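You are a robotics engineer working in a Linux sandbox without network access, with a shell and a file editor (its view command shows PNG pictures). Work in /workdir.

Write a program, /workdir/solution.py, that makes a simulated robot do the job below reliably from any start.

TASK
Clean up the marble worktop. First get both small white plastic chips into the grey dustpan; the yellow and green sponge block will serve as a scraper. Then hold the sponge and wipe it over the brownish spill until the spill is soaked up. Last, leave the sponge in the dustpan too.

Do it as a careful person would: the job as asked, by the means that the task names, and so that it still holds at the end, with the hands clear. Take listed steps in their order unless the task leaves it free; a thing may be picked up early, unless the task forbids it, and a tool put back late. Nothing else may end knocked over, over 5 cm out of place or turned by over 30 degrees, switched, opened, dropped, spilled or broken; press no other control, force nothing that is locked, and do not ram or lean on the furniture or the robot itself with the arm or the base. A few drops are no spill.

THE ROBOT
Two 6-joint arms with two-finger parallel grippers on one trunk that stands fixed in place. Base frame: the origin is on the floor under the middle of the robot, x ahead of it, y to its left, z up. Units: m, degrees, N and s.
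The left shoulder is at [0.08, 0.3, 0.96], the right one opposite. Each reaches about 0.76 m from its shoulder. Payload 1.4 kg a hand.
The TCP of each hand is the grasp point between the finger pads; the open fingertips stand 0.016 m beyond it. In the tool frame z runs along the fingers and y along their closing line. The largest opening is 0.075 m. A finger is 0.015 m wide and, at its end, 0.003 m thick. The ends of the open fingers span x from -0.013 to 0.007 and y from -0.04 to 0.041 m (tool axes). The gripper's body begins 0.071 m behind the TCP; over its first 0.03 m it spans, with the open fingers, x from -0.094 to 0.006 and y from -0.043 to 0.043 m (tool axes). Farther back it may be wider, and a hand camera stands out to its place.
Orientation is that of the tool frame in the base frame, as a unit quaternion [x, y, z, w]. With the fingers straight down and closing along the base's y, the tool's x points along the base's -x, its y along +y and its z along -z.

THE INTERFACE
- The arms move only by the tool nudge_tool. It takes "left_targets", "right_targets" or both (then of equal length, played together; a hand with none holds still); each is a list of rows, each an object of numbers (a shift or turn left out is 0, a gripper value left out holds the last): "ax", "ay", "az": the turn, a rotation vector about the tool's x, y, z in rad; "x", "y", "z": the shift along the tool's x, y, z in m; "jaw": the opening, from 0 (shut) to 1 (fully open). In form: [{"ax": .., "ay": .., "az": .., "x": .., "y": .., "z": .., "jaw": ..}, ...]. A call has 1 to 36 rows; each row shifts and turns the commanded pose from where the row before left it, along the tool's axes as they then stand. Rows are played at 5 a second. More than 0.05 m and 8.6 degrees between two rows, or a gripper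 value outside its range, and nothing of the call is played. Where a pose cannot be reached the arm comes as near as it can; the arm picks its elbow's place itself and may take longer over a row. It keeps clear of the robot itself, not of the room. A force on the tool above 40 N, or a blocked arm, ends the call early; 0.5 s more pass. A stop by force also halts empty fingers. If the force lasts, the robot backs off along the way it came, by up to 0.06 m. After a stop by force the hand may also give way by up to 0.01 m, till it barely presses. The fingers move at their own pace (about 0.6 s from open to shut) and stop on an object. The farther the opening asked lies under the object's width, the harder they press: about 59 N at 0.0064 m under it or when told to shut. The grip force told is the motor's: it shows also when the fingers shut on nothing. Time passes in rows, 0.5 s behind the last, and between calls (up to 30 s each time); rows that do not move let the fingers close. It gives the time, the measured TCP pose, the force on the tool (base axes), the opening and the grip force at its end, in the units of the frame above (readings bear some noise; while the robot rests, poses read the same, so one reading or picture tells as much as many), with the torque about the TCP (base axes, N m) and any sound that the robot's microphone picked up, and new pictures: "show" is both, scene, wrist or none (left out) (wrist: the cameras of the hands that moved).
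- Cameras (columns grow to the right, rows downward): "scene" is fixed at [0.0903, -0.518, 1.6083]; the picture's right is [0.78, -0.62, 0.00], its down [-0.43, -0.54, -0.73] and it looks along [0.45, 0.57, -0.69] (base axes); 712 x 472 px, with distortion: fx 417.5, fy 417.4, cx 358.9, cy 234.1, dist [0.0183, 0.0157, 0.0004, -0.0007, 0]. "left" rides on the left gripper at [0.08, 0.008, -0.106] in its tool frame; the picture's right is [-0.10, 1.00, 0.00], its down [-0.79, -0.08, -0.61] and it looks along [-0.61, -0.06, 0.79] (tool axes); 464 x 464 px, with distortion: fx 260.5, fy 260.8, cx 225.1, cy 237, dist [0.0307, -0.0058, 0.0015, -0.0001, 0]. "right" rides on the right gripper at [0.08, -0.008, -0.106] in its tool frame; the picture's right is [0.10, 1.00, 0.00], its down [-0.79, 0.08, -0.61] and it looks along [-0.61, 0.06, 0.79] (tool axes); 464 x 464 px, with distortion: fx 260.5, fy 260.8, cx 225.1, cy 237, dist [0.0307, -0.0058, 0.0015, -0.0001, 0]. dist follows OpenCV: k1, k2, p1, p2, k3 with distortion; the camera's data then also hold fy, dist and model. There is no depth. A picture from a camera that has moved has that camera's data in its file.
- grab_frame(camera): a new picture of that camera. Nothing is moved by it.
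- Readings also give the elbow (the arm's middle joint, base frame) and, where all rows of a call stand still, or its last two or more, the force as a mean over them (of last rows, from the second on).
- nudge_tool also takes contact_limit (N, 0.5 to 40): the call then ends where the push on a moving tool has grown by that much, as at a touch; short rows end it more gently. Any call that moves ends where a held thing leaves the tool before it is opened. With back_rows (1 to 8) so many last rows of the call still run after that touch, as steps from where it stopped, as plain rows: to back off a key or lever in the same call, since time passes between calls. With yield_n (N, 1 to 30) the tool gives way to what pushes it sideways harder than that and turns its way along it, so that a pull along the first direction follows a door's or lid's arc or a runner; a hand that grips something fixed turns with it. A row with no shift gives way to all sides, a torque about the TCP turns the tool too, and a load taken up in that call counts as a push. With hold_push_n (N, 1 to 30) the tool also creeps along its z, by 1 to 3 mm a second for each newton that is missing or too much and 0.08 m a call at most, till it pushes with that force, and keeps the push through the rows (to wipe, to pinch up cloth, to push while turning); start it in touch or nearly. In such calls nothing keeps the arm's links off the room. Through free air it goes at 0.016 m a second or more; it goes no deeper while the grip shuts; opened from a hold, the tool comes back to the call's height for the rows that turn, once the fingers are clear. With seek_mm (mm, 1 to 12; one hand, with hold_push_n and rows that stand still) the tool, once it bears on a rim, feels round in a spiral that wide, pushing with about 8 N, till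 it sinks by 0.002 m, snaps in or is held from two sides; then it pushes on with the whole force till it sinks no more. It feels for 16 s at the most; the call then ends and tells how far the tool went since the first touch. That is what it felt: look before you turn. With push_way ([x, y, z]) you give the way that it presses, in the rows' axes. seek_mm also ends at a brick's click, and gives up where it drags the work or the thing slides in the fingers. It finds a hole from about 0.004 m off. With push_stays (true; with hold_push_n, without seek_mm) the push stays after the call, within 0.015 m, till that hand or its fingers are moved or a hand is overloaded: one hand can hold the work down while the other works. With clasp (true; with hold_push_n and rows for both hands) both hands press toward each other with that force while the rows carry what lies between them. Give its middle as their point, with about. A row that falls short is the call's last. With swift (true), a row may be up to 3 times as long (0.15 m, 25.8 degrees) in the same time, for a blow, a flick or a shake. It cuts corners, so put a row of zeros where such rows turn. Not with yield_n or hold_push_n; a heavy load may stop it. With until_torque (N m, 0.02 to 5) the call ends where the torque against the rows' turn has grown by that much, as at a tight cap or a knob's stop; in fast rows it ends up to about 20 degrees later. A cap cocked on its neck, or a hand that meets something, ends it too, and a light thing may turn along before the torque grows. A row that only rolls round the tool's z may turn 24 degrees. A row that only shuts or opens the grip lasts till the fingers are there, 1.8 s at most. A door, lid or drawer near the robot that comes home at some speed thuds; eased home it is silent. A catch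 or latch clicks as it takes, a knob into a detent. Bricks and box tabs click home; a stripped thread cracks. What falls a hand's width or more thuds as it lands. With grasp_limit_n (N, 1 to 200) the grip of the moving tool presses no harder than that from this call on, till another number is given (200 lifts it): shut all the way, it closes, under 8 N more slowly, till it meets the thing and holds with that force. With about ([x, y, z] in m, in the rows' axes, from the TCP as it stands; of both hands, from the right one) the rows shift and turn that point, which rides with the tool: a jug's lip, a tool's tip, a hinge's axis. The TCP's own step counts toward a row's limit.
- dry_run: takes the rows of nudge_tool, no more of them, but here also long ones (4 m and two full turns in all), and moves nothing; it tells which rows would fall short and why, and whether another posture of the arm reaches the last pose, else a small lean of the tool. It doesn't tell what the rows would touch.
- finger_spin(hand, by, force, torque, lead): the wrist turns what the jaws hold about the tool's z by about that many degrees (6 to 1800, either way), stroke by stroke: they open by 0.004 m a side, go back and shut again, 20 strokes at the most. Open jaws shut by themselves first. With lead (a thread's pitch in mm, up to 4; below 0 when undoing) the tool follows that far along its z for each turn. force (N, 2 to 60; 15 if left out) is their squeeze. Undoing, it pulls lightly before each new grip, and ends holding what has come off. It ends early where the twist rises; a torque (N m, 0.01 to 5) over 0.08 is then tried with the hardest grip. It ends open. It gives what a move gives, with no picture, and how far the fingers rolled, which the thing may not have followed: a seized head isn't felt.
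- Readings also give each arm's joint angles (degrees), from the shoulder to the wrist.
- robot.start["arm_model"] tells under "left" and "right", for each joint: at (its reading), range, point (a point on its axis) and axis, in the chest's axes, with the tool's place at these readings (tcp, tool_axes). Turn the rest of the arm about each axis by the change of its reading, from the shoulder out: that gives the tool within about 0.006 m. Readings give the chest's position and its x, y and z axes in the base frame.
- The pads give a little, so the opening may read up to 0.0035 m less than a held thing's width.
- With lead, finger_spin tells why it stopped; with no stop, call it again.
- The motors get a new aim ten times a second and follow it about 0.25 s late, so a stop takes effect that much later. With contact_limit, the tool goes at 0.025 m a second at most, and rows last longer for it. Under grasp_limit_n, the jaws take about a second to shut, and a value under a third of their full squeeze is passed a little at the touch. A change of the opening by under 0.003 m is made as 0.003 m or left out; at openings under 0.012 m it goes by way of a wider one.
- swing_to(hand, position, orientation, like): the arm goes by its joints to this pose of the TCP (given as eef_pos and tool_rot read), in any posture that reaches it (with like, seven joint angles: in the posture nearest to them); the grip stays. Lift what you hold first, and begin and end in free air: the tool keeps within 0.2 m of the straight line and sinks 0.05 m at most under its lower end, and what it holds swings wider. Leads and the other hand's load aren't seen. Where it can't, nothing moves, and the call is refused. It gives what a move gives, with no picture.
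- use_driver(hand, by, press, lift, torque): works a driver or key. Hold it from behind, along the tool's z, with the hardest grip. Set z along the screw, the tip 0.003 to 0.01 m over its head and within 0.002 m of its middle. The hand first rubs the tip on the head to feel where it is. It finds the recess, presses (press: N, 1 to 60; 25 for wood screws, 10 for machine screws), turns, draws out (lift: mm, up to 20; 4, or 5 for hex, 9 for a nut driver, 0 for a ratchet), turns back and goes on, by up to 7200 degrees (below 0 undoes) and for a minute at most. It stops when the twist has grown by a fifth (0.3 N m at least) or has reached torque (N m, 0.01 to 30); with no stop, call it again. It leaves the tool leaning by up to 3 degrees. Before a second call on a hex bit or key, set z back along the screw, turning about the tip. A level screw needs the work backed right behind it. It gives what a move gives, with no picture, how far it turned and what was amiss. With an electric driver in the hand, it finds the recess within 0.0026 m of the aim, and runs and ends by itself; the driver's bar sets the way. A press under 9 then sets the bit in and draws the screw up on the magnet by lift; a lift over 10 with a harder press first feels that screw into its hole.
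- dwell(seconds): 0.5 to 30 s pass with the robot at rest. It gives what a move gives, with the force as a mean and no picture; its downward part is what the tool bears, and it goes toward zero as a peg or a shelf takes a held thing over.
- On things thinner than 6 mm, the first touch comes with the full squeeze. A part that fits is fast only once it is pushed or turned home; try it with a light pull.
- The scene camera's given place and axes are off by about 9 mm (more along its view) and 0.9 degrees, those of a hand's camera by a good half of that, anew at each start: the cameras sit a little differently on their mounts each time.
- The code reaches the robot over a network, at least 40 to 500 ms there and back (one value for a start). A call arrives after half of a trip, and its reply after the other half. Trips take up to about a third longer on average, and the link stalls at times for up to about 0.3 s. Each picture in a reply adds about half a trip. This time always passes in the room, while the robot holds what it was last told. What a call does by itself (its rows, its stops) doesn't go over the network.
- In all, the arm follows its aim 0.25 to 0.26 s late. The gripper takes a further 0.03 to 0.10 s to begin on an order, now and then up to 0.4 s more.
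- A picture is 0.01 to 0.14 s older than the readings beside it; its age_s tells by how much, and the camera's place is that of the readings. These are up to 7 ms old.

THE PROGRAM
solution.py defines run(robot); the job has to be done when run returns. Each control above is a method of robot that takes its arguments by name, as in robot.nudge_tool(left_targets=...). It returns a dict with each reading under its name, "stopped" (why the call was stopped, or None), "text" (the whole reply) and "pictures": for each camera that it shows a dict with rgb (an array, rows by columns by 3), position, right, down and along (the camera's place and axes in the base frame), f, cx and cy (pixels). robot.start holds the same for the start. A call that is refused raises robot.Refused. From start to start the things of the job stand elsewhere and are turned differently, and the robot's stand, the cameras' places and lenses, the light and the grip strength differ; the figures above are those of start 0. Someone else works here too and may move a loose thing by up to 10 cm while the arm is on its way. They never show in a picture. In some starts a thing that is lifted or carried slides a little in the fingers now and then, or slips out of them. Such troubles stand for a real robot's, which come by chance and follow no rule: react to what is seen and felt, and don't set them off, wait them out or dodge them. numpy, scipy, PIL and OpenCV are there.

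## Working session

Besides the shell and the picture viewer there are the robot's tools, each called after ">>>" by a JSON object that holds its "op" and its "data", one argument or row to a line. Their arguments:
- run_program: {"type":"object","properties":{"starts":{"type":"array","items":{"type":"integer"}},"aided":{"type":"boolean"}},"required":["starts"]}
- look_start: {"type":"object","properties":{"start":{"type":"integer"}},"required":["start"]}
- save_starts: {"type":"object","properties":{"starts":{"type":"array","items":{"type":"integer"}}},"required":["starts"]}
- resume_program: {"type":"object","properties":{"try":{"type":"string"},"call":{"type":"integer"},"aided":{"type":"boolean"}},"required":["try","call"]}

Start 0 reads:
time: 0.0
left_eef_pos: [0.3058, 0.3018, 0.8848]
left_tool_rot: [0.0, 1.0, 0.003, 0.0]
left_wrist_force: [-0.1, -0.2, -0.6]
left_wrist_torque: [-0.01, -0.02, -0.03]
left_width: 0.0749
left_grip_force: 0.1
left_joint angles: [-0.2, 7.9, 0.0, 118.3, 53.8, 90.3, -0.2]
left_elbow: [0.116, 0.2999, 1.221]
right_eef_pos: [0.3062, -0.3015, 0.8845]
right_tool_rot: [0.0, 1.0, -0.002, 0.002]
right_wrist_force: [0.0, -0.7, -0.4]
right_wrist_torque: [0.01, -0.03, -0.02]
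right_width: 0.0749
right_grip_force: 0.1
right_joint angles: [-0.2, 7.9, 0.0, 118.3, 53.6, 90.2, -0.2]
right_elbow: [0.1159, -0.3001, 1.221]
chest position: [0.0, -0.0001, 0.9601]
chest axes: [[1.0, 0.0, 0.0], [0.0, 1.0, 0.0], [0.0, 0.0, 1.0]]
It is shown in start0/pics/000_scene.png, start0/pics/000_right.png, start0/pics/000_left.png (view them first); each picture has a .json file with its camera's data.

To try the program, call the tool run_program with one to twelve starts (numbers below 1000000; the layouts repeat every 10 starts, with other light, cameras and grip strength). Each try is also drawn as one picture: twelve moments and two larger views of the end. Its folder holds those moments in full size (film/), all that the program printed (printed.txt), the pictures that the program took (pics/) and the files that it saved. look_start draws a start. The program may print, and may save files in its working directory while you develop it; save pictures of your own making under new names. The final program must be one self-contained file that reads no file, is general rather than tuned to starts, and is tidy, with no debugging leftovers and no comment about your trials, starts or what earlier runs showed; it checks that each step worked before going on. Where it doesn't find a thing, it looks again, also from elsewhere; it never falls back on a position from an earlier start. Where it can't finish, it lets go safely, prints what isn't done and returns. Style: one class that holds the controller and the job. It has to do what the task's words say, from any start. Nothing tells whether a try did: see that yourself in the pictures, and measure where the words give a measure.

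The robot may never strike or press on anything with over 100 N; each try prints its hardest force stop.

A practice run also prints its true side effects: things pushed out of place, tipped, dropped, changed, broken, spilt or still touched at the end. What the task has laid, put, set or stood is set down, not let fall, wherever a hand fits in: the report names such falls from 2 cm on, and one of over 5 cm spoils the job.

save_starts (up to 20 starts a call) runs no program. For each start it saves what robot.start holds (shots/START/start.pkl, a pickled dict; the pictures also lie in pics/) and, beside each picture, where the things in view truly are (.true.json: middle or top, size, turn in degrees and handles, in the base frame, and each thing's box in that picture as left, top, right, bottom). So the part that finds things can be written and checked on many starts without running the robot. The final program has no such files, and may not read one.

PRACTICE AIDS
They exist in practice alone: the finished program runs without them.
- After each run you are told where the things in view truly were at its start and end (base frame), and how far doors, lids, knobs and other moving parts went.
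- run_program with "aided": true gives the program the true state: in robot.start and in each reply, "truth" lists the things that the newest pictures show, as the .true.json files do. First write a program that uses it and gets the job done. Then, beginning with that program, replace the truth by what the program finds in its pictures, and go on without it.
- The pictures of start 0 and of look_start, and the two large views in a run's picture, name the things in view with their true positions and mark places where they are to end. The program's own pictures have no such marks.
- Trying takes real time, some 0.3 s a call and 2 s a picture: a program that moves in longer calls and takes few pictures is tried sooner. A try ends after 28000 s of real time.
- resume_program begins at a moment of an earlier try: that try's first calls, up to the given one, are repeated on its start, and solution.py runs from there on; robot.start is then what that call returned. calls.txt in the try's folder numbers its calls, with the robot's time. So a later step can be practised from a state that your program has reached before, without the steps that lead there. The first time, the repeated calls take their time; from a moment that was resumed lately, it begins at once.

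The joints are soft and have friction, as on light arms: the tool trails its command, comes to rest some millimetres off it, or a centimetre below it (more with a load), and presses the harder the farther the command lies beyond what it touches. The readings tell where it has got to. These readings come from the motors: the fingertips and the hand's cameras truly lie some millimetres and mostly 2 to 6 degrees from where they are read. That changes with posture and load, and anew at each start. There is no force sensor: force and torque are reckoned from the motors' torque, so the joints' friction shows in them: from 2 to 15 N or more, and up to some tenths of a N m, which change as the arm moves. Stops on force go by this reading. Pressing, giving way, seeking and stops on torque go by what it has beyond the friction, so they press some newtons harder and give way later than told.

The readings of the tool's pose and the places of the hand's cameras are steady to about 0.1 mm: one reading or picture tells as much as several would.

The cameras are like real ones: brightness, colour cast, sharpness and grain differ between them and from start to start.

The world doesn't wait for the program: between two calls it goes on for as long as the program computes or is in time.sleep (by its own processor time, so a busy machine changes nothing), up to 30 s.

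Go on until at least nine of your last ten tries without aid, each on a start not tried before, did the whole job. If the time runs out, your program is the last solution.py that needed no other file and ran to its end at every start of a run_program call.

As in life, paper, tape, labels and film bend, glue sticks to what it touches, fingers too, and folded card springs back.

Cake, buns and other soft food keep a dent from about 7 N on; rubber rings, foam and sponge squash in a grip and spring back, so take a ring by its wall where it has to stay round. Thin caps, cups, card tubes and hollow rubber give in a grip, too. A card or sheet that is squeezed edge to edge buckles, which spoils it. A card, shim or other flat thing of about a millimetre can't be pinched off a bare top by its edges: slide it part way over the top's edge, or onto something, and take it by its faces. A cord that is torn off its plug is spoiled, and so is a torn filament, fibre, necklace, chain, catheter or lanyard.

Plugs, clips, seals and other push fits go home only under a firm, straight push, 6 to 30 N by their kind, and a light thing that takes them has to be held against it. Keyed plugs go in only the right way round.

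```bash
cd /workdir; ls -laR . | head -50; cat start0/pics/*.json; nproc; free -g; python3 -V
```

```text
.:
total 16
drwxr-xr-x  4 agent agent 4096 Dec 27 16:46 .
drwxr-xr-x 22 root  root  4096 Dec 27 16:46 ..
drwxr-xr-x  2 agent agent 4096 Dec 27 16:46 pics
drwxr-xr-x  3 agent agent 4096 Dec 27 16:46 start0

./pics:
total 8
drwxr-xr-x 2 agent agent 4096 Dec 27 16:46 .
drwxr-xr-x 4 agent agent 4096 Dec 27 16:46 ..

./start0:
total 12
drwxr-xr-x 3 agent agent 4096 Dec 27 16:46 .
drwxr-xr-x 4 agent agent 4096 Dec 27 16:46 ..
drwxr-xr-x 2 agent agent 4096 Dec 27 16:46 pics

./start0/pics:
total 1004
drwxr-xr-x 2 agent agent   4096 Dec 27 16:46 .
drwxr-xr-x 3 agent agent   4096 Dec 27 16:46 ..
-rw-r--r-- 1 agent agent    276 Jan  1  1970 000_left.json
-rw-r--r-- 1 agent agent 292749 Jan  1  1970 000_left.png
-rw-r--r-- 1 agent agent    279 Jan  1  1970 000_right.json
-rw-r--r-- 1 agent agent 238075 Jan  1  1970 000_right.png
-rw-r--r-- 1 agent agent    276 Jan  1  1970 000_scene.json
-rw-r--r-- 1 agent agent 469830 Jan  1  1970 000_scene.png
{"position": [0.2251, 0.3093, 0.9907], "right": [0.0977, 0.9952, 0.0043], "down": [0.7882, -0.08, 0.6101], "along": [0.6075, -0.0562, -0.7923], "f": 260.5, "cx": 225.1, "cy": 237.0, "fy": 260.8, "dist": [0.0307, -0.0058, 0.0015, -0.0001, 0], "model": "radial", "age_s": 0.086}{"position": [0.2258, -0.3094, 0.9907], "right": [-0.0982, 0.9952, -0.0044], "down": [0.7867, 0.0803, 0.6122], "along": [0.6096, 0.0566, -0.7907], "f": 260.5, "cx": 225.1, "cy": 237.0, "fy": 260.8, "dist": [0.0307, -0.0058, 0.0015, -0.0001, 0], "model": "radial", "age_s": 0.101}{"position": [0.0903, -0.518, 1.6083], "right": [0.7849, -0.6196, 0.0], "down": [-0.4253, -0.5388, -0.7272], "along": [0.4505, 0.5708, -0.6865], "f": 417.5, "cx": 358.9, "cy": 234.1, "fy": 417.4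, "dist": [0.0183, 0.0157, 0.0004, -0.0007, 0], "model": "radial", "age_s": 0.108}2
               total        used        free      shared  buff/cache   available
Mem:               3           0           3           0           0           3
Swap:              0           0           0
Python 3.13.15
```

View /workdir/start0/pics/000_scene.png

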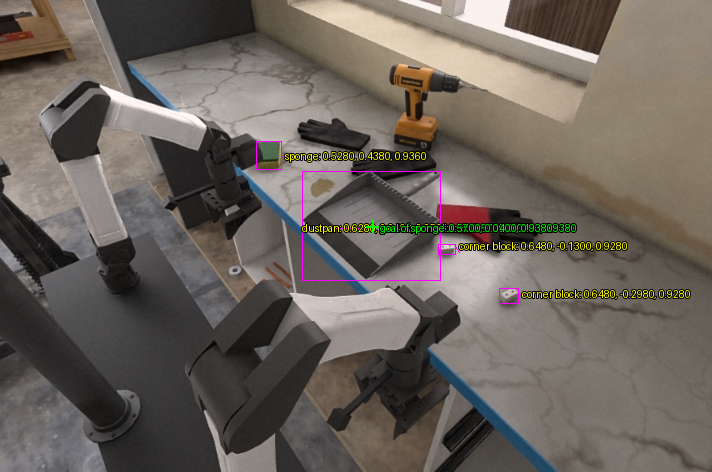

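View /workdir/start0/pics/000_right.png

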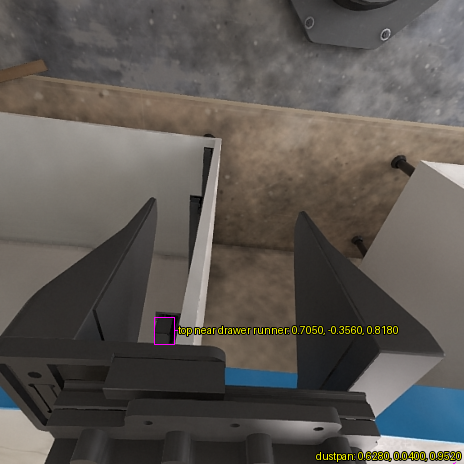

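View /workdir/start0/pics/000_left.png

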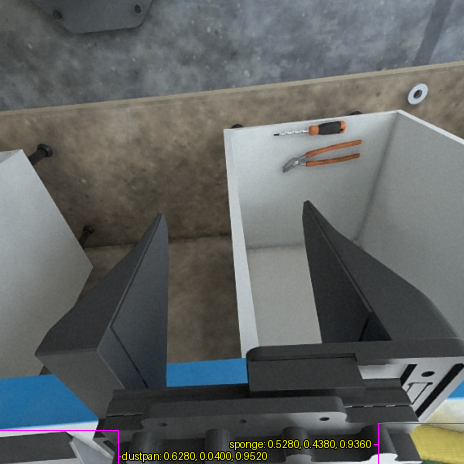

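>>> {"op": "save_starts", "data": {
  "starts": [0,1,2,3,4,5,6,7,8,9,10,11,12,13,14,15,16,17,18,19]
}}

```text
shots/0: start.pkl, pics/000_scene.true.json, pics/000_right.true.json, pics/000_left.true.json
shots/1: start.pkl, pics/000_scene.true.json, pics/000_right.true.json, pics/000_left.true.json
shots/2: start.pkl, pics/000_scene.true.json, pics/000_right.true.json, pics/000_left.true.json
shots/3: start.pkl, pics/000_scene.true.json, pics/000_right.true.json, pics/000_left.true.json
shots/4: start.pkl, pics/000_scene.true.json, pics/000_right.true.json, pics/000_left.true.json
shots/5: start.pkl, pics/000_scene.true.json, pics/000_right.true.json, pics/000_left.true.json
shots/6: start.pkl, pics/000_scene.true.json, pics/000_right.true.json, pics/000_left.true.json
shots/7: start.pkl, pics/000_scene.true.json, pics/000_right.true.json, pics/000_left.true.json
shots/8: start.pkl, pics/000_scene.true.json, pics/000_right.true.json, pics/000_left.true.json
shots/9: start.pkl, pics/000_scene.true.json, pics/000_right.true.json, pics/000_left.true.json
shots/10: start.pkl, pics/000_scene.true.json, pics/000_right.true.json, pics/000_left.true.json
shots/11: start.pkl, pics/000_scene.true.json, pics/000_right.true.json, pics/000_left.true.json
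shots/12: start.pkl, pics/000_scene.true.json, pics/000_right.true.json, pics/000_left.true.json
shots/13: start.pkl, pics/000_scene.true.json, pics/000_right.true.json, pics/000_left.true.json
shots/14: start.pkl, pics/000_scene.true.json, pics/000_right.true.json, pics/000_left.true.json
shots/15: start.pkl, pics/000_scene.true.json, pics/000_right.true.json, pics/000_left.true.json
shots/16: start.pkl, pics/000_scene.true.json, pics/000_right.true.json, pics/000_left.true.json
shots/17: start.pkl, pics/000_scene.true.json, pics/000_right.true.json, pics/000_left.true.json
shots/18: start.pkl, pics/000_scene.true.json, pics/000_right.true.json, pics/000_left.true.json
shots/19: start.pkl, pics/000_scene.true.json, pics/000_right.true.json, pics/000_left.true.json
```

```bash
cd /workdir; ls -R shots/0; cat shots/0/pics/000_scene.true.json; echo; cat shots/0/pics/000_right.true.json; python3 -c "
import pickle,pprint
d=pickle.load(open('shots/0/start.pkl','rb'))
for k,v in d.items():
    if k=='pictures':
        for c,p in v.items(): print(c,{a:(b if a!='rgb' else b.shape) for a,b in p.items()})
    else: print(k); pprint.pprint(v,width=200)
"; pip list 2>/dev/null
```

```text
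shots/0:
pics
start.pkl

shots/0/pics:
000_left.json
000_left.png
000_left.true.json
000_right.json
000_right.png
000_right.true.json
000_scene.json
000_scene.png
000_scene.true.json
{"time_s": 0.0, "things": [{"name": "corner block", "centre": [0.648, -0.13, 0.928], "size": [0.034, 0.016, 0.016], "yaw": 149.0, "tilt": 0, "foot_top_z": [0.92, 0.936], "box": [438, 244, 455, 254]}, {"name": "dustpan", "centre": [0.628, 0.04, 0.952], "size": [0.343, 0.245, 0.064], "yaw": -180.0, "tilt": 0, "foot_top_z": [0.92, 0.984], "handles": [[0.747, 0.04, 0.969]], "box": [302, 171, 440, 280]}, {"name": "corner block", "centre": [0.648, -0.298, 0.928], "size": [0.034, 0.016, 0.016], "yaw": 171.0, "tilt": 0, "foot_top_z": [0.92, 0.936], "box": [499, 288, 518, 303]}, {"name": "sponge", "centre": [0.528, 0.438, 0.936], "corners": [[0.528, 0.384, 0.923], [0.578, 0.458, 0.923], [0.528, 0.492, 0.937], [0.478, 0.418, 0.949]], "top_z": 0.952, "box": [256, 141, 281, 169]}, {"name": "top near drawer runner", "centre": [0.705, -0.356, 0.818], "handles": [[0.508, -0.356, 0.818]], "moves": "slides", "axis": [-1.0, 0.0, 0.0], "now": 0.0, "shut_open": [0.0, 0.4]}]}
{"time_s": 0.0, "things": [{"name": "corner block", "centre": [0.648, -0.13, 0.928], "size": [0.034, 0.016, 0.016], "yaw": 149.0, "tilt": 0, "foot_top_z": [0.92, 0.936]}, {"name": "dustpan", "centre": [0.628, 0.04, 0.952], "size": [0.343, 0.245, 0.064], "yaw": -180.0, "tilt": 0, "foot_top_z": [0.92, 0.984], "handles": [[0.747, 0.04, 0.969]], "box": [442, 469, 468, 481]}, {"name": "corner block", "centre": [0.648, -0.298, 0.928], "size": [0.034, 0.016, 0.016], "yaw": 171.0, "tilt": 0, "foot_top_z": [0.92, 0.936]}, {"name": "sponge", "centre": [0.528, 0.438, 0.936], "corners": [[0.528, 0.384, 0.923], [0.578, 0.458, 0.923], [0.528, 0.492, 0.937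], [0.478, 0.418, 0.949]], "top_z": 0.952}, {"name": "top near drawer runner", "centre": [0.705, -0.356, 0.818], "handles": [[0.508, -0.356, 0.818]], "moves": "slides", "axis": [-1.0, 0.0, 0.0], "now": 0.0, "shut_open": [0.0, 0.4], "box": [154, 317, 174, 344]}]}stopped
None
text
('time: 0.0\n'
 'left_eef_pos: [0.3058, 0.3018, 0.8848]\n'
 'left_tool_rot: [0.0, 1.0, 0.003, 0.0]\n'
 'left_wrist_force: [-0.1, -0.2, -0.6]\n'
 'left_wrist_torque: [-0.01, -0.02, -0.03]\n'
 'left_width: 0.0749\n'
 'left_grip_force: 0.1\n'
 'left_joint angles: [-0.2, 7.9, 0.0, 118.3, 53.8, 90.3, -0.2]\n'
 'left_elbow: [0.116, 0.2999, 1.221]\n'
 'right_eef_pos: [0.3062, -0.3015, 0.8845]\n'
 'right_tool_rot: [0.0, 1.0, -0.002, 0.002]\n'
 'right_wrist_force: [0.0, -0.7, -0.4]\n'
 'right_wrist_torque: [0.01, -0.03, -0.02]\n'
 'right_width: 0.0749\n'
 'right_grip_force: 0.1\n'
 'right_joint angles: [-0.2, 7.9, 0.0, 118.3, 53.6, 90.2, -0.2]\n'
 'right_elbow: [0.1159, -0.3001, 1.221]\n'
 'chest position: [0.0, -0.0001, 0.9601]\n'
 'chest axes: [[1.0, 0.0, 0.0], [0.0, 1.0, 0.0], [0.0, 0.0, 1.0]]')
time
0.0
left_eef_pos
[0.3058, 0.3018, 0.8848]
left_tool_rot
[0.0, 1.0, 0.003, 0.0]
left_wrist_force
[-0.1, -0.2, -0.6]
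left_wrist_torque
[-0.01, -0.02, -0.03]
left_width
0.0749
left_grip_force
0.1
left_joint angles
[-0.2, 7.9, 0.0, 118.3, 53.8, 90.3, -0.2]
left_elbow
[0.116, 0.2999, 1.221]
right_eef_pos
[0.3062, -0.3015, 0.8845]
right_tool_rot
[0.0, 1.0, -0.002, 0.002]
right_wrist_force
[0.0, -0.7, -0.4]
right_wrist_torque
[0.01, -0.03, -0.02]
right_width
0.0749
right_grip_force
0.1
right_joint angles
[-0.2, 7.9, 0.0, 118.3, 53.6, 90.2, -0.2]
right_elbow
[0.1159, -0.3001, 1.221]
chest position
[0.0, -0.0001, 0.9601]
chest axes
[[1.0, 0.0, 0.0], [0.0, 1.0, 0.0], [0.0, 0.0, 1.0]]
scene {'position': array([ 0.0903, -0.518 ,  1.6083]), 'right': array([ 0.7849, -0.6196,  0.    ]), 'down': array([-0.4253, -0.5388, -0.7272]), 'along': array([ 0.4505,  0.5708, -0.6865]), 'f': 417.5, 'cx': 358.9, 'cy': 234.1, 'fy': 417.4, 'dist': array([ 0.0183,  0.0157,  0.0004, -0.0007,  0.    ]), 'model': 'radial', 'age_s': 0.108, 'rgb': (472, 712, 3)}
right {'position': array([ 0.2258, -0.3094,  0.9907]), 'right': array([-0.0982,  0.9952, -0.0044]), 'down': array([0.7867, 0.0803, 0.6122]), 'along': array([ 0.6096,  0.0566, -0.7907]), 'f': 260.5, 'cx': 225.1, 'cy': 237.0, 'fy': 260.8, 'dist': array([ 0.0307, -0.0058,  0.0015, -0.0001,  0.    ]), 'model': 'radial', 'age_s': 0.101, 'rgb': (464, 464, 3)}
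left {'position': array([0.2251, 0.3093, 0.9907]), 'right': array([0.0977, 0.9952, 0.0043]), 'down': array([ 0.7882, -0.08  ,  0.6101]), 'along': array([ 0.6075, -0.0562, -0.7923]), 'f': 260.5, 'cx': 225.1, 'cy': 237.0, 'fy': 260.8, 'dist': array([ 0.0307, -0.0058,  0.0015, -0.0001,  0.    ]), 'model': 'radial', 'age_s': 0.086, 'rgb': (464, 464, 3)}
arm_model
{'left': {'at': [-0.22, 7.93, 0.0, 118.3, 53.75, 90.28, -0.23],
          'axis': [[0.0, 0.0, -1.0], [-0.0038, 1.0, 0.0], [0.0, 0.0, 0.0], [-0.0038, 1.0, 0.0], [-0.0038, 1.0, 0.0], [1.0, 0.0038, 0.0003], [-0.0003, -0.0048, 1.0]],
          'point': [[0.06, 0.3, -0.0409], [0.08, 0.3001, 0.0], [0.08, 0.3001, 0.0], [0.1164, 0.3002, 0.2615], [0.3495, 0.3011, 0.1651], [0.389, 0.3012, 0.0911], [0.3495, 0.3013, 0.0558]],
          'range': [[-148.0, 173.0], [-88.0, 118.0], [0.0, 0.0], [2.0, 175.0], [-88.0, 88.0], [2.0, 178.0], [-118.0, 118.0]],
          'slides': [False, False, False, False, False, False, False],
          'tcp': [0.3056, 0.3019, -0.0752],
          'tool_axes': [[-1.0, 0.0002, -0.0003], [0.0002, 1.0, 0.0048], [0.0003, 0.0048, -1.0]]},
 'right': {'at': [-0.17, 7.93, 0.0, 118.34, 53.55, 90.21, -0.2],
           'axis': [[0.0, 0.0, 1.0], [0.0029, 1.0, 0.0], [0.0, 0.0, 0.0], [0.0029, 1.0, 0.0], [0.0029, 1.0, 0.0], [-1.0, 0.0029, -0.0031], [0.0031, -0.0037, -1.0]],
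           'point': [[0.06, -0.3, -0.0409], [0.08, -0.3, 0.0], [0.08, -0.3, 0.0], [0.1164, -0.3001, 0.2615], [0.3494, -0.3008, 0.1649], [0.3892, -0.3009, 0.091], [0.3498, -0.301, 0.0556]],
           'range': [[-148.0, 173.0], [-88.0, 118.0], [0.0, 0.0], [2.0, 175.0], [-88.0, 88.0], [2.0, 178.0], [-118.0, 118.0]],
           'slides': [False, False, False, False, False, False, False],
           'tcp': [0.3062, -0.3015, -0.0755],
           'tool_axes': [[-1.0, -0.0006, -0.0031], [-0.0006, 1.0, -0.0037], [0.0031, -0.0037, -1.0]]}}
```

```bash
cd /workdir; python3 -c "
import json
for s in range(20):
    d=json.load(open(f'shots/{s}/pics/000_scene.true.json'))
    c=json.load(open(f'shots/{s}/pics/000_scene.json'))
    print(s, c['position'], c['along'], c['f'])
    for t in d['things']:
        print('    ',{k:v for k,v in t.items() if k not in('box',)})
"
python3 -c "
from PIL import Image
for k in range(0,20,4):
    im=Image.new('RGB',(712*2,472*2))
    for i in range(4):
        im.paste(Image.open(f'shots/{k+i}/pics/000_scene.png'),(712*(i%2),472*(i//2)))
    im.save(f'/tmp/m{k}.png')
"; python3 -c "import cv2,scipy,numpy;print(cv2.__version__,scipy.__version__,numpy.__version__)"; python3 -c "import matplotlib"; python3 -c "import mujoco"; python3 -c "import sklearn"
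```

```text
0 [0.0903, -0.518, 1.6083] [0.4505, 0.5708, -0.6865] 417.5
     {'name': 'corner block', 'centre': [0.648, -0.13, 0.928], 'size': [0.034, 0.016, 0.016], 'yaw': 149.0, 'tilt': 0, 'foot_top_z': [0.92, 0.936]}
     {'name': 'dustpan', 'centre': [0.628, 0.04, 0.952], 'size': [0.343, 0.245, 0.064], 'yaw': -180.0, 'tilt': 0, 'foot_top_z': [0.92, 0.984], 'handles': [[0.747, 0.04, 0.969]]}
     {'name': 'corner block', 'centre': [0.648, -0.298, 0.928], 'size': [0.034, 0.016, 0.016], 'yaw': 171.0, 'tilt': 0, 'foot_top_z': [0.92, 0.936]}
     {'name': 'sponge', 'centre': [0.528, 0.438, 0.936], 'corners': [[0.528, 0.384, 0.923], [0.578, 0.458, 0.923], [0.528, 0.492, 0.937], [0.478, 0.418, 0.949]], 'top_z': 0.952}
     {'name': 'top near drawer runner', 'centre': [0.705, -0.356, 0.818], 'handles': [[0.508, -0.356, 0.818]], 'moves': 'slides', 'axis': [-1.0, 0.0, 0.0], 'now': 0.0, 'shut_open': [0.0, 0.4]}
1 [0.2588, -0.5233, 1.7315] [0.3383, 0.5227, -0.7825] 472.7
     {'name': 'corner block', 'centre': [0.636, -0.285, 0.928], 'size': [0.034, 0.016, 0.016], 'yaw': 59.0, 'tilt': 0, 'foot_top_z': [0.92, 0.936]}
     {'name': 'dustpan', 'centre': [0.678, -0.06, 0.952], 'size': [0.343, 0.245, 0.064], 'yaw': -180.0, 'tilt': 0, 'foot_top_z': [0.92, 0.984], 'handles': [[0.797, -0.06, 0.969]]}
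     {'name': 'corner block', 'centre': [0.546, -0.377, 0.928], 'size': [0.034, 0.016, 0.016], 'yaw': 39.0, 'tilt': 0, 'foot_top_z': [0.92, 0.936]}
     {'name': 'sponge', 'centre': [0.571, 0.269, 0.936], 'corners': [[0.545, 0.222, 0.923], [0.625, 0.263, 0.937], [0.597, 0.316, 0.923], [0.517, 0.275, 0.923]], 'top_z': 0.952}
     {'name': 'work glove', 'centre': [0.796, 0.323, 0.929], 'corners': [[0.808, 0.206, 0.929], [0.873, 0.24, 0.93], [0.784, 0.437, 0.929], [0.723, 0.411, 0.925]], 'top_z': 0.937}
     {'name': 'work glove', 'centre': [0.83, -0.23, 0.929], 'corners': [[0.871, -0.337, 0.929], [0.923, -0.296, 0.925], [0.787, -0.12, 0.929], [0.734, -0.169, 0.93]], 'top_z': 0.937}
2 [0.1417, 0.4489, 1.7296] [0.4133, -0.4463, -0.7937] 441.7
     {'name': 'corner block', 'centre': [0.584, -0.17, 0.928], 'size': [0.034, 0.016, 0.016], 'yaw': 69.0, 'tilt': 0, 'foot_top_z': [0.92, 0.936]}
     {'name': 'dustpan', 'centre': [0.628, -0.01, 0.952], 'size': [0.343, 0.245, 0.064], 'yaw': -180.0, 'tilt': 0, 'foot_top_z': [0.92, 0.984], 'handles': [[0.747, -0.01, 0.969]]}
     {'name': 'corner block', 'centre': [0.619, -0.295, 0.928], 'size': [0.034, 0.016, 0.016], 'yaw': -41.0, 'tilt': 0, 'foot_top_z': [0.92, 0.936]}
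     {'name': 'sponge', 'centre': [0.587, 0.327, 0.936], 'corners': [[0.618, 0.283, 0.923], [0.64, 0.339, 0.923], [0.556, 0.371, 0.949], [0.534, 0.315, 0.923]], 'top_z': 0.952}
     {'name': 'work glove', 'centre': [0.746, 0.373, 0.929], 'corners': [[0.758, 0.256, 0.929], [0.823, 0.29, 0.93], [0.734, 0.487, 0.929], [0.673, 0.461, 0.925]], 'top_z': 0.937}
3 [0.7866, -0.6716, 1.521] [-0.3285, 0.7565, -0.5656] 493.4
     {'name': 'corner block', 'centre': [0.553, -0.315, 0.928], 'size': [0.034, 0.016, 0.016], 'yaw': 73.0, 'tilt': 0, 'foot_top_z': [0.92, 0.936]}
     {'name': 'dustpan', 'centre': [0.628, -0.01, 0.952], 'size': [0.343, 0.245, 0.064], 'yaw': -180.0, 'tilt': 0, 'foot_top_z': [0.92, 0.984], 'handles': [[0.747, -0.01, 0.969]]}
     {'name': 'corner block', 'centre': [0.624, -0.283, 0.928], 'size': [0.034, 0.016, 0.016], 'yaw': 111.0, 'tilt': 0, 'foot_top_z': [0.92, 0.936]}
     {'name': 'sponge', 'centre': [0.502, 0.409, 0.936], 'corners': [[0.509, 0.356, 0.923], [0.554, 0.395, 0.937], [0.495, 0.462, 0.949], [0.45, 0.423, 0.923]], 'top_z': 0.952}
     {'name': 'work glove', 'centre': [0.746, 0.373, 0.929], 'corners': [[0.758, 0.256, 0.929], [0.823, 0.29, 0.93], [0.734, 0.487, 0.929], [0.673, 0.461, 0.925]], 'top_z': 0.937}
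4 [-0.0146, 0.5761, 1.6108] [0.53, -0.5419, -0.6522] 538.8
     {'name': 'corner block', 'centre': [0.48, -0.227, 0.928], 'size': [0.034, 0.016, 0.016], 'yaw': -73.0, 'tilt': 0, 'foot_top_z': [0.92, 0.936]}
     {'name': 'dustpan', 'centre': [0.628, -0.01, 0.952], 'size': [0.343, 0.245, 0.064], 'yaw': -180.0, 'tilt': 0, 'foot_top_z': [0.92, 0.984], 'handles': [[0.747, -0.01, 0.969]]}
     {'name': 'corner block', 'centre': [0.595, -0.157, 0.928], 'size': [0.034, 0.016, 0.016], 'yaw': 168.0, 'tilt': 0, 'foot_top_z': [0.92, 0.936]}
     {'name': 'sponge', 'centre': [0.565, 0.408, 0.936], 'corners': [[0.58, 0.356, 0.923], [0.619, 0.402, 0.937], [0.55, 0.46, 0.949], [0.511, 0.414, 0.923]], 'top_z': 0.952}
     {'name': 'work glove', 'centre': [0.746, 0.373, 0.929], 'corners': [[0.758, 0.256, 0.929], [0.823, 0.29, 0.93], [0.734, 0.487, 0.929], [0.673, 0.461, 0.925]], 'top_z': 0.937}
5 [1.0806, -0.0052, 1.7759] [-0.6151, 0.0258, -0.788] 565.6
     {'name': 'corner block', 'centre': [0.661, -0.21, 0.928], 'size': [0.034, 0.016, 0.016], 'yaw': -22.0, 'tilt': 0, 'foot_top_z': [0.92, 0.936]}
     {'name': 'dustpan', 'centre': [0.628, -0.01, 0.952], 'size': [0.343, 0.245, 0.064], 'yaw': -180.0, 'tilt': 0, 'foot_top_z': [0.92, 0.984], 'handles': [[0.747, -0.01, 0.969]]}
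     {'name': 'corner block', 'centre': [0.644, -0.325, 0.928], 'size': [0.034, 0.016, 0.016], 'yaw': -76.0, 'tilt': 0, 'foot_top_z': [0.92, 0.936]}
     {'name': 'sponge', 'centre': [0.496, 0.407, 0.936], 'corners': [[0.505, 0.354, 0.923], [0.542, 0.436, 0.949], [0.487, 0.46, 0.923], [0.45, 0.378, 0.923]], 'top_z': 0.952}
6 [0.7289, -0.6832, 1.4924] [-0.2409, 0.7951, -0.5566] 479.7
     {'name': 'corner block', 'centre': [0.658, -0.285, 0.928], 'size': [0.034, 0.016, 0.016], 'yaw': -128.0, 'tilt': 0, 'foot_top_z': [0.92, 0.936]}
     {'name': 'dustpan', 'centre': [0.628, -0.01, 0.952], 'size': [0.343, 0.245, 0.064], 'yaw': -180.0, 'tilt': 0, 'foot_top_z': [0.92, 0.984], 'handles': [[0.747, -0.01, 0.969]]}
     {'name': 'corner block', 'centre': [0.463, -0.243, 0.928], 'size': [0.034, 0.016, 0.016], 'yaw': -43.0, 'tilt': 0, 'foot_top_z': [0.92, 0.936]}
     {'name': 'sponge', 'centre': [0.576, 0.402, 0.936], 'corners': [[0.584, 0.349, 0.923], [0.628, 0.389, 0.923], [0.568, 0.455, 0.937], [0.524, 0.415, 0.923]], 'top_z': 0.952}
     {'name': 'work glove', 'centre': [0.746, 0.373, 0.929], 'corners': [[0.758, 0.256, 0.929], [0.823, 0.29, 0.93], [0.734, 0.487, 0.929], [0.673, 0.461, 0.925]], 'top_z': 0.937}
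7 [0.6186, -0.5902, 1.661] [-0.2008, 0.6475, -0.7352] 448.5
     {'name': 'corner block', 'centre': [0.47, -0.252, 0.928], 'size': [0.034, 0.016, 0.016], 'yaw': -84.0, 'tilt': 0, 'foot_top_z': [0.92, 0.936]}
     {'name': 'dustpan', 'centre': [0.628, -0.01, 0.952], 'size': [0.343, 0.245, 0.064], 'yaw': -180.0, 'tilt': 0, 'foot_top_z': [0.92, 0.984], 'handles': [[0.747, -0.01, 0.969]]}
     {'name': 'corner block', 'centre': [0.532, -0.324, 0.928], 'size': [0.034, 0.016, 0.016], 'yaw': -94.0, 'tilt': 0, 'foot_top_z': [0.92, 0.936]}
     {'name': 'sponge', 'centre': [0.561, 0.324, 0.936], 'corners': [[0.526, 0.283, 0.923], [0.612, 0.307, 0.937], [0.596, 0.365, 0.923], [0.51, 0.341, 0.923]], 'top_z': 0.952}
     {'name': 'work glove', 'centre': [0.746, 0.373, 0.929], 'corners': [[0.758, 0.256, 0.929], [0.823, 0.29, 0.93], [0.734, 0.487, 0.929], [0.673, 0.461, 0.925]], 'top_z': 0.937}
8 [-0.0306, 0.5567, 1.597] [0.5628, -0.5106, -0.65] 543.1
     {'name': 'corner block', 'centre': [0.52, -0.132, 0.928], 'size': [0.034, 0.016, 0.016], 'yaw': 75.0, 'tilt': 0, 'foot_top_z': [0.92, 0.936]}
     {'name': 'dustpan', 'centre': [0.628, 0.04, 0.952], 'size': [0.343, 0.245, 0.064], 'yaw': -180.0, 'tilt': 0, 'foot_top_z': [0.92, 0.984], 'handles': [[0.747, 0.04, 0.969]]}
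     {'name': 'corner block', 'centre': [0.544, -0.175, 0.928], 'size': [0.034, 0.016, 0.016], 'yaw': 11.0, 'tilt': 0, 'foot_top_z': [0.92, 0.936]}
     {'name': 'sponge', 'centre': [0.496, 0.41, 0.936], 'corners': [[0.538, 0.376, 0.937], [0.543, 0.436, 0.923], [0.454, 0.444, 0.923], [0.449, 0.384, 0.923]], 'top_z': 0.952}
     {'name': 'top near drawer runner', 'centre': [0.705, -0.356, 0.818], 'handles': [[0.508, -0.356, 0.818]], 'moves': 'slides', 'axis': [-1.0, 0.0, 0.0], 'now': 0.0, 'shut_open': [0.0, 0.4]}
9 [0.1241, -0.4452, 1.6737] [0.3995, 0.4852, -0.7778] 439.5
     {'name': 'corner block', 'centre': [0.597, -0.217, 0.928], 'size': [0.034, 0.016, 0.016], 'yaw': -141.0, 'tilt': 0, 'foot_top_z': [0.92, 0.936]}
     {'name': 'dustpan', 'centre': [0.628, -0.06, 0.952], 'size': [0.343, 0.245, 0.064], 'yaw': -180.0, 'tilt': 0, 'foot_top_z': [0.92, 0.984], 'handles': [[0.747, -0.06, 0.969]]}
     {'name': 'corner block', 'centre': [0.63, -0.27, 0.928], 'size': [0.034, 0.016, 0.016], 'yaw': -66.0, 'tilt': 0, 'foot_top_z': [0.92, 0.936]}
     {'name': 'sponge', 'centre': [0.526, 0.254, 0.936], 'corners': [[0.481, 0.225, 0.923], [0.57, 0.223, 0.923], [0.571, 0.283, 0.937], [0.482, 0.285, 0.949]], 'top_z': 0.952}
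     {'name': 'work glove', 'centre': [0.746, 0.323, 0.929], 'corners': [[0.758, 0.206, 0.929], [0.823, 0.24, 0.93], [0.734, 0.437, 0.929], [0.673, 0.411, 0.925]], 'top_z': 0.937}
10 [0.8108, -0.6266, 1.5911] [-0.3472, 0.6928, -0.632] 468.6
     {'name': 'corner block', 'centre': [0.648, -0.13, 0.928], 'size': [0.034, 0.016, 0.016], 'yaw': 149.0, 'tilt': 0, 'foot_top_z': [0.92, 0.936]}
     {'name': 'dustpan', 'centre': [0.628, 0.04, 0.952], 'size': [0.343, 0.245, 0.064], 'yaw': -180.0, 'tilt': 0, 'foot_top_z': [0.92, 0.984], 'handles': [[0.747, 0.04, 0.969]]}
     {'name': 'corner block', 'centre': [0.648, -0.298, 0.928], 'size': [0.034, 0.016, 0.016], 'yaw': 171.0, 'tilt': 0, 'foot_top_z': [0.92, 0.936]}
     {'name': 'sponge', 'centre': [0.528, 0.438, 0.936], 'corners': [[0.528, 0.384, 0.923], [0.578, 0.458, 0.923], [0.528, 0.492, 0.937], [0.478, 0.418, 0.949]], 'top_z': 0.952}
     {'name': 'top near drawer runner', 'centre': [0.705, -0.356, 0.818], 'handles': [[0.508, -0.356, 0.818]], 'moves': 'slides', 'axis': [-1.0, 0.0, 0.0], 'now': 0.0, 'shut_open': [0.0, 0.4]}
11 [1.0719, -0.1981, 1.7757] [-0.5636, 0.1407, -0.8139] 628.0
     {'name': 'corner block', 'centre': [0.636, -0.285, 0.928], 'size': [0.034, 0.016, 0.016], 'yaw': 59.0, 'tilt': 0, 'foot_top_z': [0.92, 0.936]}
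     {'name': 'dustpan', 'centre': [0.678, -0.06, 0.952], 'size': [0.343, 0.245, 0.064], 'yaw': -180.0, 'tilt': 0, 'foot_top_z': [0.92, 0.984], 'handles': [[0.797, -0.06, 0.969]]}
     {'name': 'corner block', 'centre': [0.546, -0.377, 0.928], 'size': [0.034, 0.016, 0.016], 'yaw': 39.0, 'tilt': 0, 'foot_top_z': [0.92, 0.936]}
     {'name': 'sponge', 'centre': [0.571, 0.269, 0.936], 'corners': [[0.545, 0.222, 0.923], [0.625, 0.263, 0.937], [0.597, 0.316, 0.923], [0.517, 0.275, 0.923]], 'top_z': 0.952}
     {'name': 'work glove', 'centre': [0.796, 0.323, 0.929], 'corners': [[0.808, 0.206, 0.929], [0.873, 0.24, 0.93], [0.784, 0.437, 0.929], [0.723, 0.411, 0.925]], 'top_z': 0.937}
     {'name': 'work glove', 'centre': [0.83, -0.23, 0.929], 'corners': [[0.871, -0.337, 0.929], [0.923, -0.296, 0.925], [0.787, -0.12, 0.929], [0.734, -0.169, 0.93]], 'top_z': 0.937}
12 [0.0061, -0.5607, 2.0043] [0.3965, 0.4506, -0.7998] 591.2
     {'name': 'corner block', 'centre': [0.584, -0.17, 0.928], 'size': [0.034, 0.016, 0.016], 'yaw': 69.0, 'tilt': 0, 'foot_top_z': [0.92, 0.936]}
     {'name': 'dustpan', 'centre': [0.628, -0.01, 0.952], 'size': [0.343, 0.245, 0.064], 'yaw': -180.0, 'tilt': 0, 'foot_top_z': [0.92, 0.984], 'handles': [[0.747, -0.01, 0.969]]}
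     {'name': 'corner block', 'centre': [0.619, -0.295, 0.928], 'size': [0.034, 0.016, 0.016], 'yaw': -41.0, 'tilt': 0, 'foot_top_z': [0.92, 0.936]}
     {'name': 'sponge', 'centre': [0.587, 0.327, 0.936], 'corners': [[0.618, 0.283, 0.923], [0.64, 0.339, 0.923], [0.556, 0.371, 0.949], [0.534, 0.315, 0.923]], 'top_z': 0.952}
     {'name': 'work glove', 'centre': [0.746, 0.373, 0.929], 'corners': [[0.758, 0.256, 0.929], [0.823, 0.29, 0.93], [0.734, 0.487, 0.929], [0.673, 0.461, 0.925]], 'top_z': 0.937}
13 [0.0911, 0.6875, 1.5564] [0.4688, -0.6517, -0.5962] 504.1
     {'name': 'corner block', 'centre': [0.553, -0.315, 0.928], 'size': [0.034, 0.016, 0.016], 'yaw': 73.0, 'tilt': 0, 'foot_top_z': [0.92, 0.936]}
     {'name': 'dustpan', 'centre': [0.628, -0.01, 0.952], 'size': [0.343, 0.245, 0.064], 'yaw': -180.0, 'tilt': 0, 'foot_top_z': [0.92, 0.984], 'handles': [[0.747, -0.01, 0.969]]}
     {'name': 'corner block', 'centre': [0.624, -0.283, 0.928], 'size': [0.034, 0.016, 0.016], 'yaw': 111.0, 'tilt': 0, 'foot_top_z': [0.92, 0.936]}
     {'name': 'sponge', 'centre': [0.502, 0.409, 0.936], 'corners': [[0.509, 0.356, 0.923], [0.554, 0.395, 0.937], [0.495, 0.462, 0.949], [0.45, 0.423, 0.923]], 'top_z': 0.952}
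     {'name': 'work glove', 'centre': [0.746, 0.373, 0.929], 'corners': [[0.758, 0.256, 0.929], [0.823, 0.29, 0.93], [0.734, 0.487, 0.929], [0.673, 0.461, 0.925]], 'top_z': 0.937}
14 [0.7263, -0.6469, 1.5696] [-0.3257, 0.7483, -0.5779] 570.2
     {'name': 'corner block', 'centre': [0.48, -0.227, 0.928], 'size': [0.034, 0.016, 0.016], 'yaw': -73.0, 'tilt': 0, 'foot_top_z': [0.92, 0.936]}
     {'name': 'dustpan', 'centre': [0.628, -0.01, 0.952], 'size': [0.343, 0.245, 0.064], 'yaw': -180.0, 'tilt': 0, 'foot_top_z': [0.92, 0.984], 'handles': [[0.747, -0.01, 0.969]]}
     {'name': 'corner block', 'centre': [0.595, -0.157, 0.928], 'size': [0.034, 0.016, 0.016], 'yaw': 168.0, 'tilt': 0, 'foot_top_z': [0.92, 0.936]}
     {'name': 'sponge', 'centre': [0.565, 0.408, 0.936], 'corners': [[0.58, 0.356, 0.923], [0.619, 0.402, 0.937], [0.55, 0.46, 0.949], [0.511, 0.414, 0.923]], 'top_z': 0.952}
     {'name': 'work glove', 'centre': [0.746, 0.373, 0.929], 'corners': [[0.758, 0.256, 0.929], [0.823, 0.29, 0.93], [0.734, 0.487, 0.929], [0.673, 0.461, 0.925]], 'top_z': 0.937}
15 [0.9523, 0.6616, 1.5862] [-0.5355, -0.5755, -0.6181] 569.3
     {'name': 'corner block', 'centre': [0.661, -0.21, 0.928], 'size': [0.034, 0.016, 0.016], 'yaw': -22.0, 'tilt': 0, 'foot_top_z': [0.92, 0.936]}
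     {'name': 'dustpan', 'centre': [0.628, -0.01, 0.952], 'size': [0.343, 0.245, 0.064], 'yaw': -180.0, 'tilt': 0, 'foot_top_z': [0.92, 0.984], 'handles': [[0.747, -0.01, 0.969]]}
     {'name': 'corner block', 'centre': [0.644, -0.325, 0.928], 'size': [0.034, 0.016, 0.016], 'yaw': -76.0, 'tilt': 0, 'foot_top_z': [0.92, 0.936]}
     {'name': 'sponge', 'centre': [0.496, 0.407, 0.936], 'corners': [[0.505, 0.354, 0.923], [0.542, 0.436, 0.949], [0.487, 0.46, 0.923], [0.45, 0.378, 0.923]], 'top_z': 0.952}
16 [0.7172, -0.5889, 1.6372] [-0.3098, 0.639, -0.704] 443.7
     {'name': 'corner block', 'centre': [0.658, -0.285, 0.928], 'size': [0.034, 0.016, 0.016], 'yaw': -128.0, 'tilt': 0, 'foot_top_z': [0.92, 0.936]}
     {'name': 'dustpan', 'centre': [0.628, -0.01, 0.952], 'size': [0.343, 0.245, 0.064], 'yaw': -180.0, 'tilt': 0, 'foot_top_z': [0.92, 0.984], 'handles': [[0.747, -0.01, 0.969]]}
     {'name': 'corner block', 'centre': [0.463, -0.243, 0.928], 'size': [0.034, 0.016, 0.016], 'yaw': -43.0, 'tilt': 0, 'foot_top_z': [0.92, 0.936]}
     {'name': 'sponge', 'centre': [0.576, 0.402, 0.936], 'corners': [[0.584, 0.349, 0.923], [0.628, 0.389, 0.923], [0.568, 0.455, 0.937], [0.524, 0.415, 0.923]], 'top_z': 0.952}
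     {'name': 'work glove', 'centre': [0.746, 0.373, 0.929], 'corners': [[0.758, 0.256, 0.929], [0.823, 0.29, 0.93], [0.734, 0.487, 0.929], [0.673, 0.461, 0.925]], 'top_z': 0.937}
17 [1.1041, 0.4327, 1.5124] [-0.7175, -0.4187, -0.5567] 595.2
     {'name': 'corner block', 'centre': [0.47, -0.252, 0.928], 'size': [0.034, 0.016, 0.016], 'yaw': -84.0, 'tilt': 0, 'foot_top_z': [0.92, 0.936]}
     {'name': 'dustpan', 'centre': [0.628, -0.01, 0.952], 'size': [0.343, 0.245, 0.064], 'yaw': -180.0, 'tilt': 0, 'foot_top_z': [0.92, 0.984], 'handles': [[0.747, -0.01, 0.969]]}
     {'name': 'corner block', 'centre': [0.532, -0.324, 0.928], 'size': [0.034, 0.016, 0.016], 'yaw': -94.0, 'tilt': 0, 'foot_top_z': [0.92, 0.936]}
     {'name': 'sponge', 'centre': [0.561, 0.324, 0.936], 'corners': [[0.526, 0.283, 0.923], [0.612, 0.307, 0.937], [0.596, 0.365, 0.923], [0.51, 0.341, 0.923]], 'top_z': 0.952}
     {'name': 'work glove', 'centre': [0.746, 0.373, 0.929], 'corners': [[0.758, 0.256, 0.929], [0.823, 0.29, 0.93], [0.734, 0.487, 0.929], [0.673, 0.461, 0.925]], 'top_z': 0.937}
18 [0.734, -1.0165, 1.66] [-0.1959, 0.8604, -0.4704] 628.0
     {'name': 'corner block', 'centre': [0.52, -0.132, 0.928], 'size': [0.034, 0.016, 0.016], 'yaw': 75.0, 'tilt': 0, 'foot_top_z': [0.92, 0.936]}
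     {'name': 'dustpan', 'centre': [0.628, 0.04, 0.952], 'size': [0.343, 0.245, 0.064], 'yaw': -180.0, 'tilt': 0, 'foot_top_z': [0.92, 0.984], 'handles': [[0.747, 0.04, 0.969]]}
     {'name': 'corner block', 'centre': [0.544, -0.175, 0.928], 'size': [0.034, 0.016, 0.016], 'yaw': 11.0, 'tilt': 0, 'foot_top_z': [0.92, 0.936]}
     {'name': 'sponge', 'centre': [0.496, 0.41, 0.936], 'corners': [[0.538, 0.376, 0.937], [0.543, 0.436, 0.923], [0.454, 0.444, 0.923], [0.449, 0.384, 0.923]], 'top_z': 0.952}
     {'name': 'top near drawer runner', 'centre': [0.705, -0.356, 0.818], 'handles': [[0.508, -0.356, 0.818]], 'moves': 'slides', 'axis': [-1.0, 0.0, 0.0], 'now': 0.0, 'shut_open': [0.0, 0.4]}
19 [0.1341, -0.5796, 1.5552] [0.4049, 0.6333, -0.6595] 443.9
     {'name': 'corner block', 'centre': [0.597, -0.217, 0.928], 'size': [0.034, 0.016, 0.016], 'yaw': -141.0, 'tilt': 0, 'foot_top_z': [0.92, 0.936]}
     {'name': 'dustpan', 'centre': [0.628, -0.06, 0.952], 'size': [0.343, 0.245, 0.064], 'yaw': -180.0, 'tilt': 0, 'foot_top_z': [0.92, 0.984], 'handles': [[0.747, -0.06, 0.969]]}
     {'name': 'corner block', 'centre': [0.63, -0.27, 0.928], 'size': [0.034, 0.016, 0.016], 'yaw': -66.0, 'tilt': 0, 'foot_top_z': [0.92, 0.936]}
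     {'name': 'sponge', 'centre': [0.526, 0.254, 0.936], 'corners': [[0.481, 0.225, 0.923], [0.57, 0.223, 0.923], [0.571, 0.283, 0.937], [0.482, 0.285, 0.949]], 'top_z': 0.952}
     {'name': 'work glove', 'centre': [0.746, 0.323, 0.929], 'corners': [[0.758, 0.206, 0.929], [0.823, 0.24, 0.93], [0.734, 0.437, 0.929], [0.673, 0.411, 0.925]], 'top_z': 0.937}
4.12.0 1.16.1 2.3.5Traceback (most recent call last):
  File "<string>", line 1, in <module>
    import matplotlib
ModuleNotFoundError: No module named 'matplotlib'
Traceback (most recent call last):
  File "<string>", line 1, in <module>
    import sklearn
ModuleNotFoundError: No module named 'sklearn'
```

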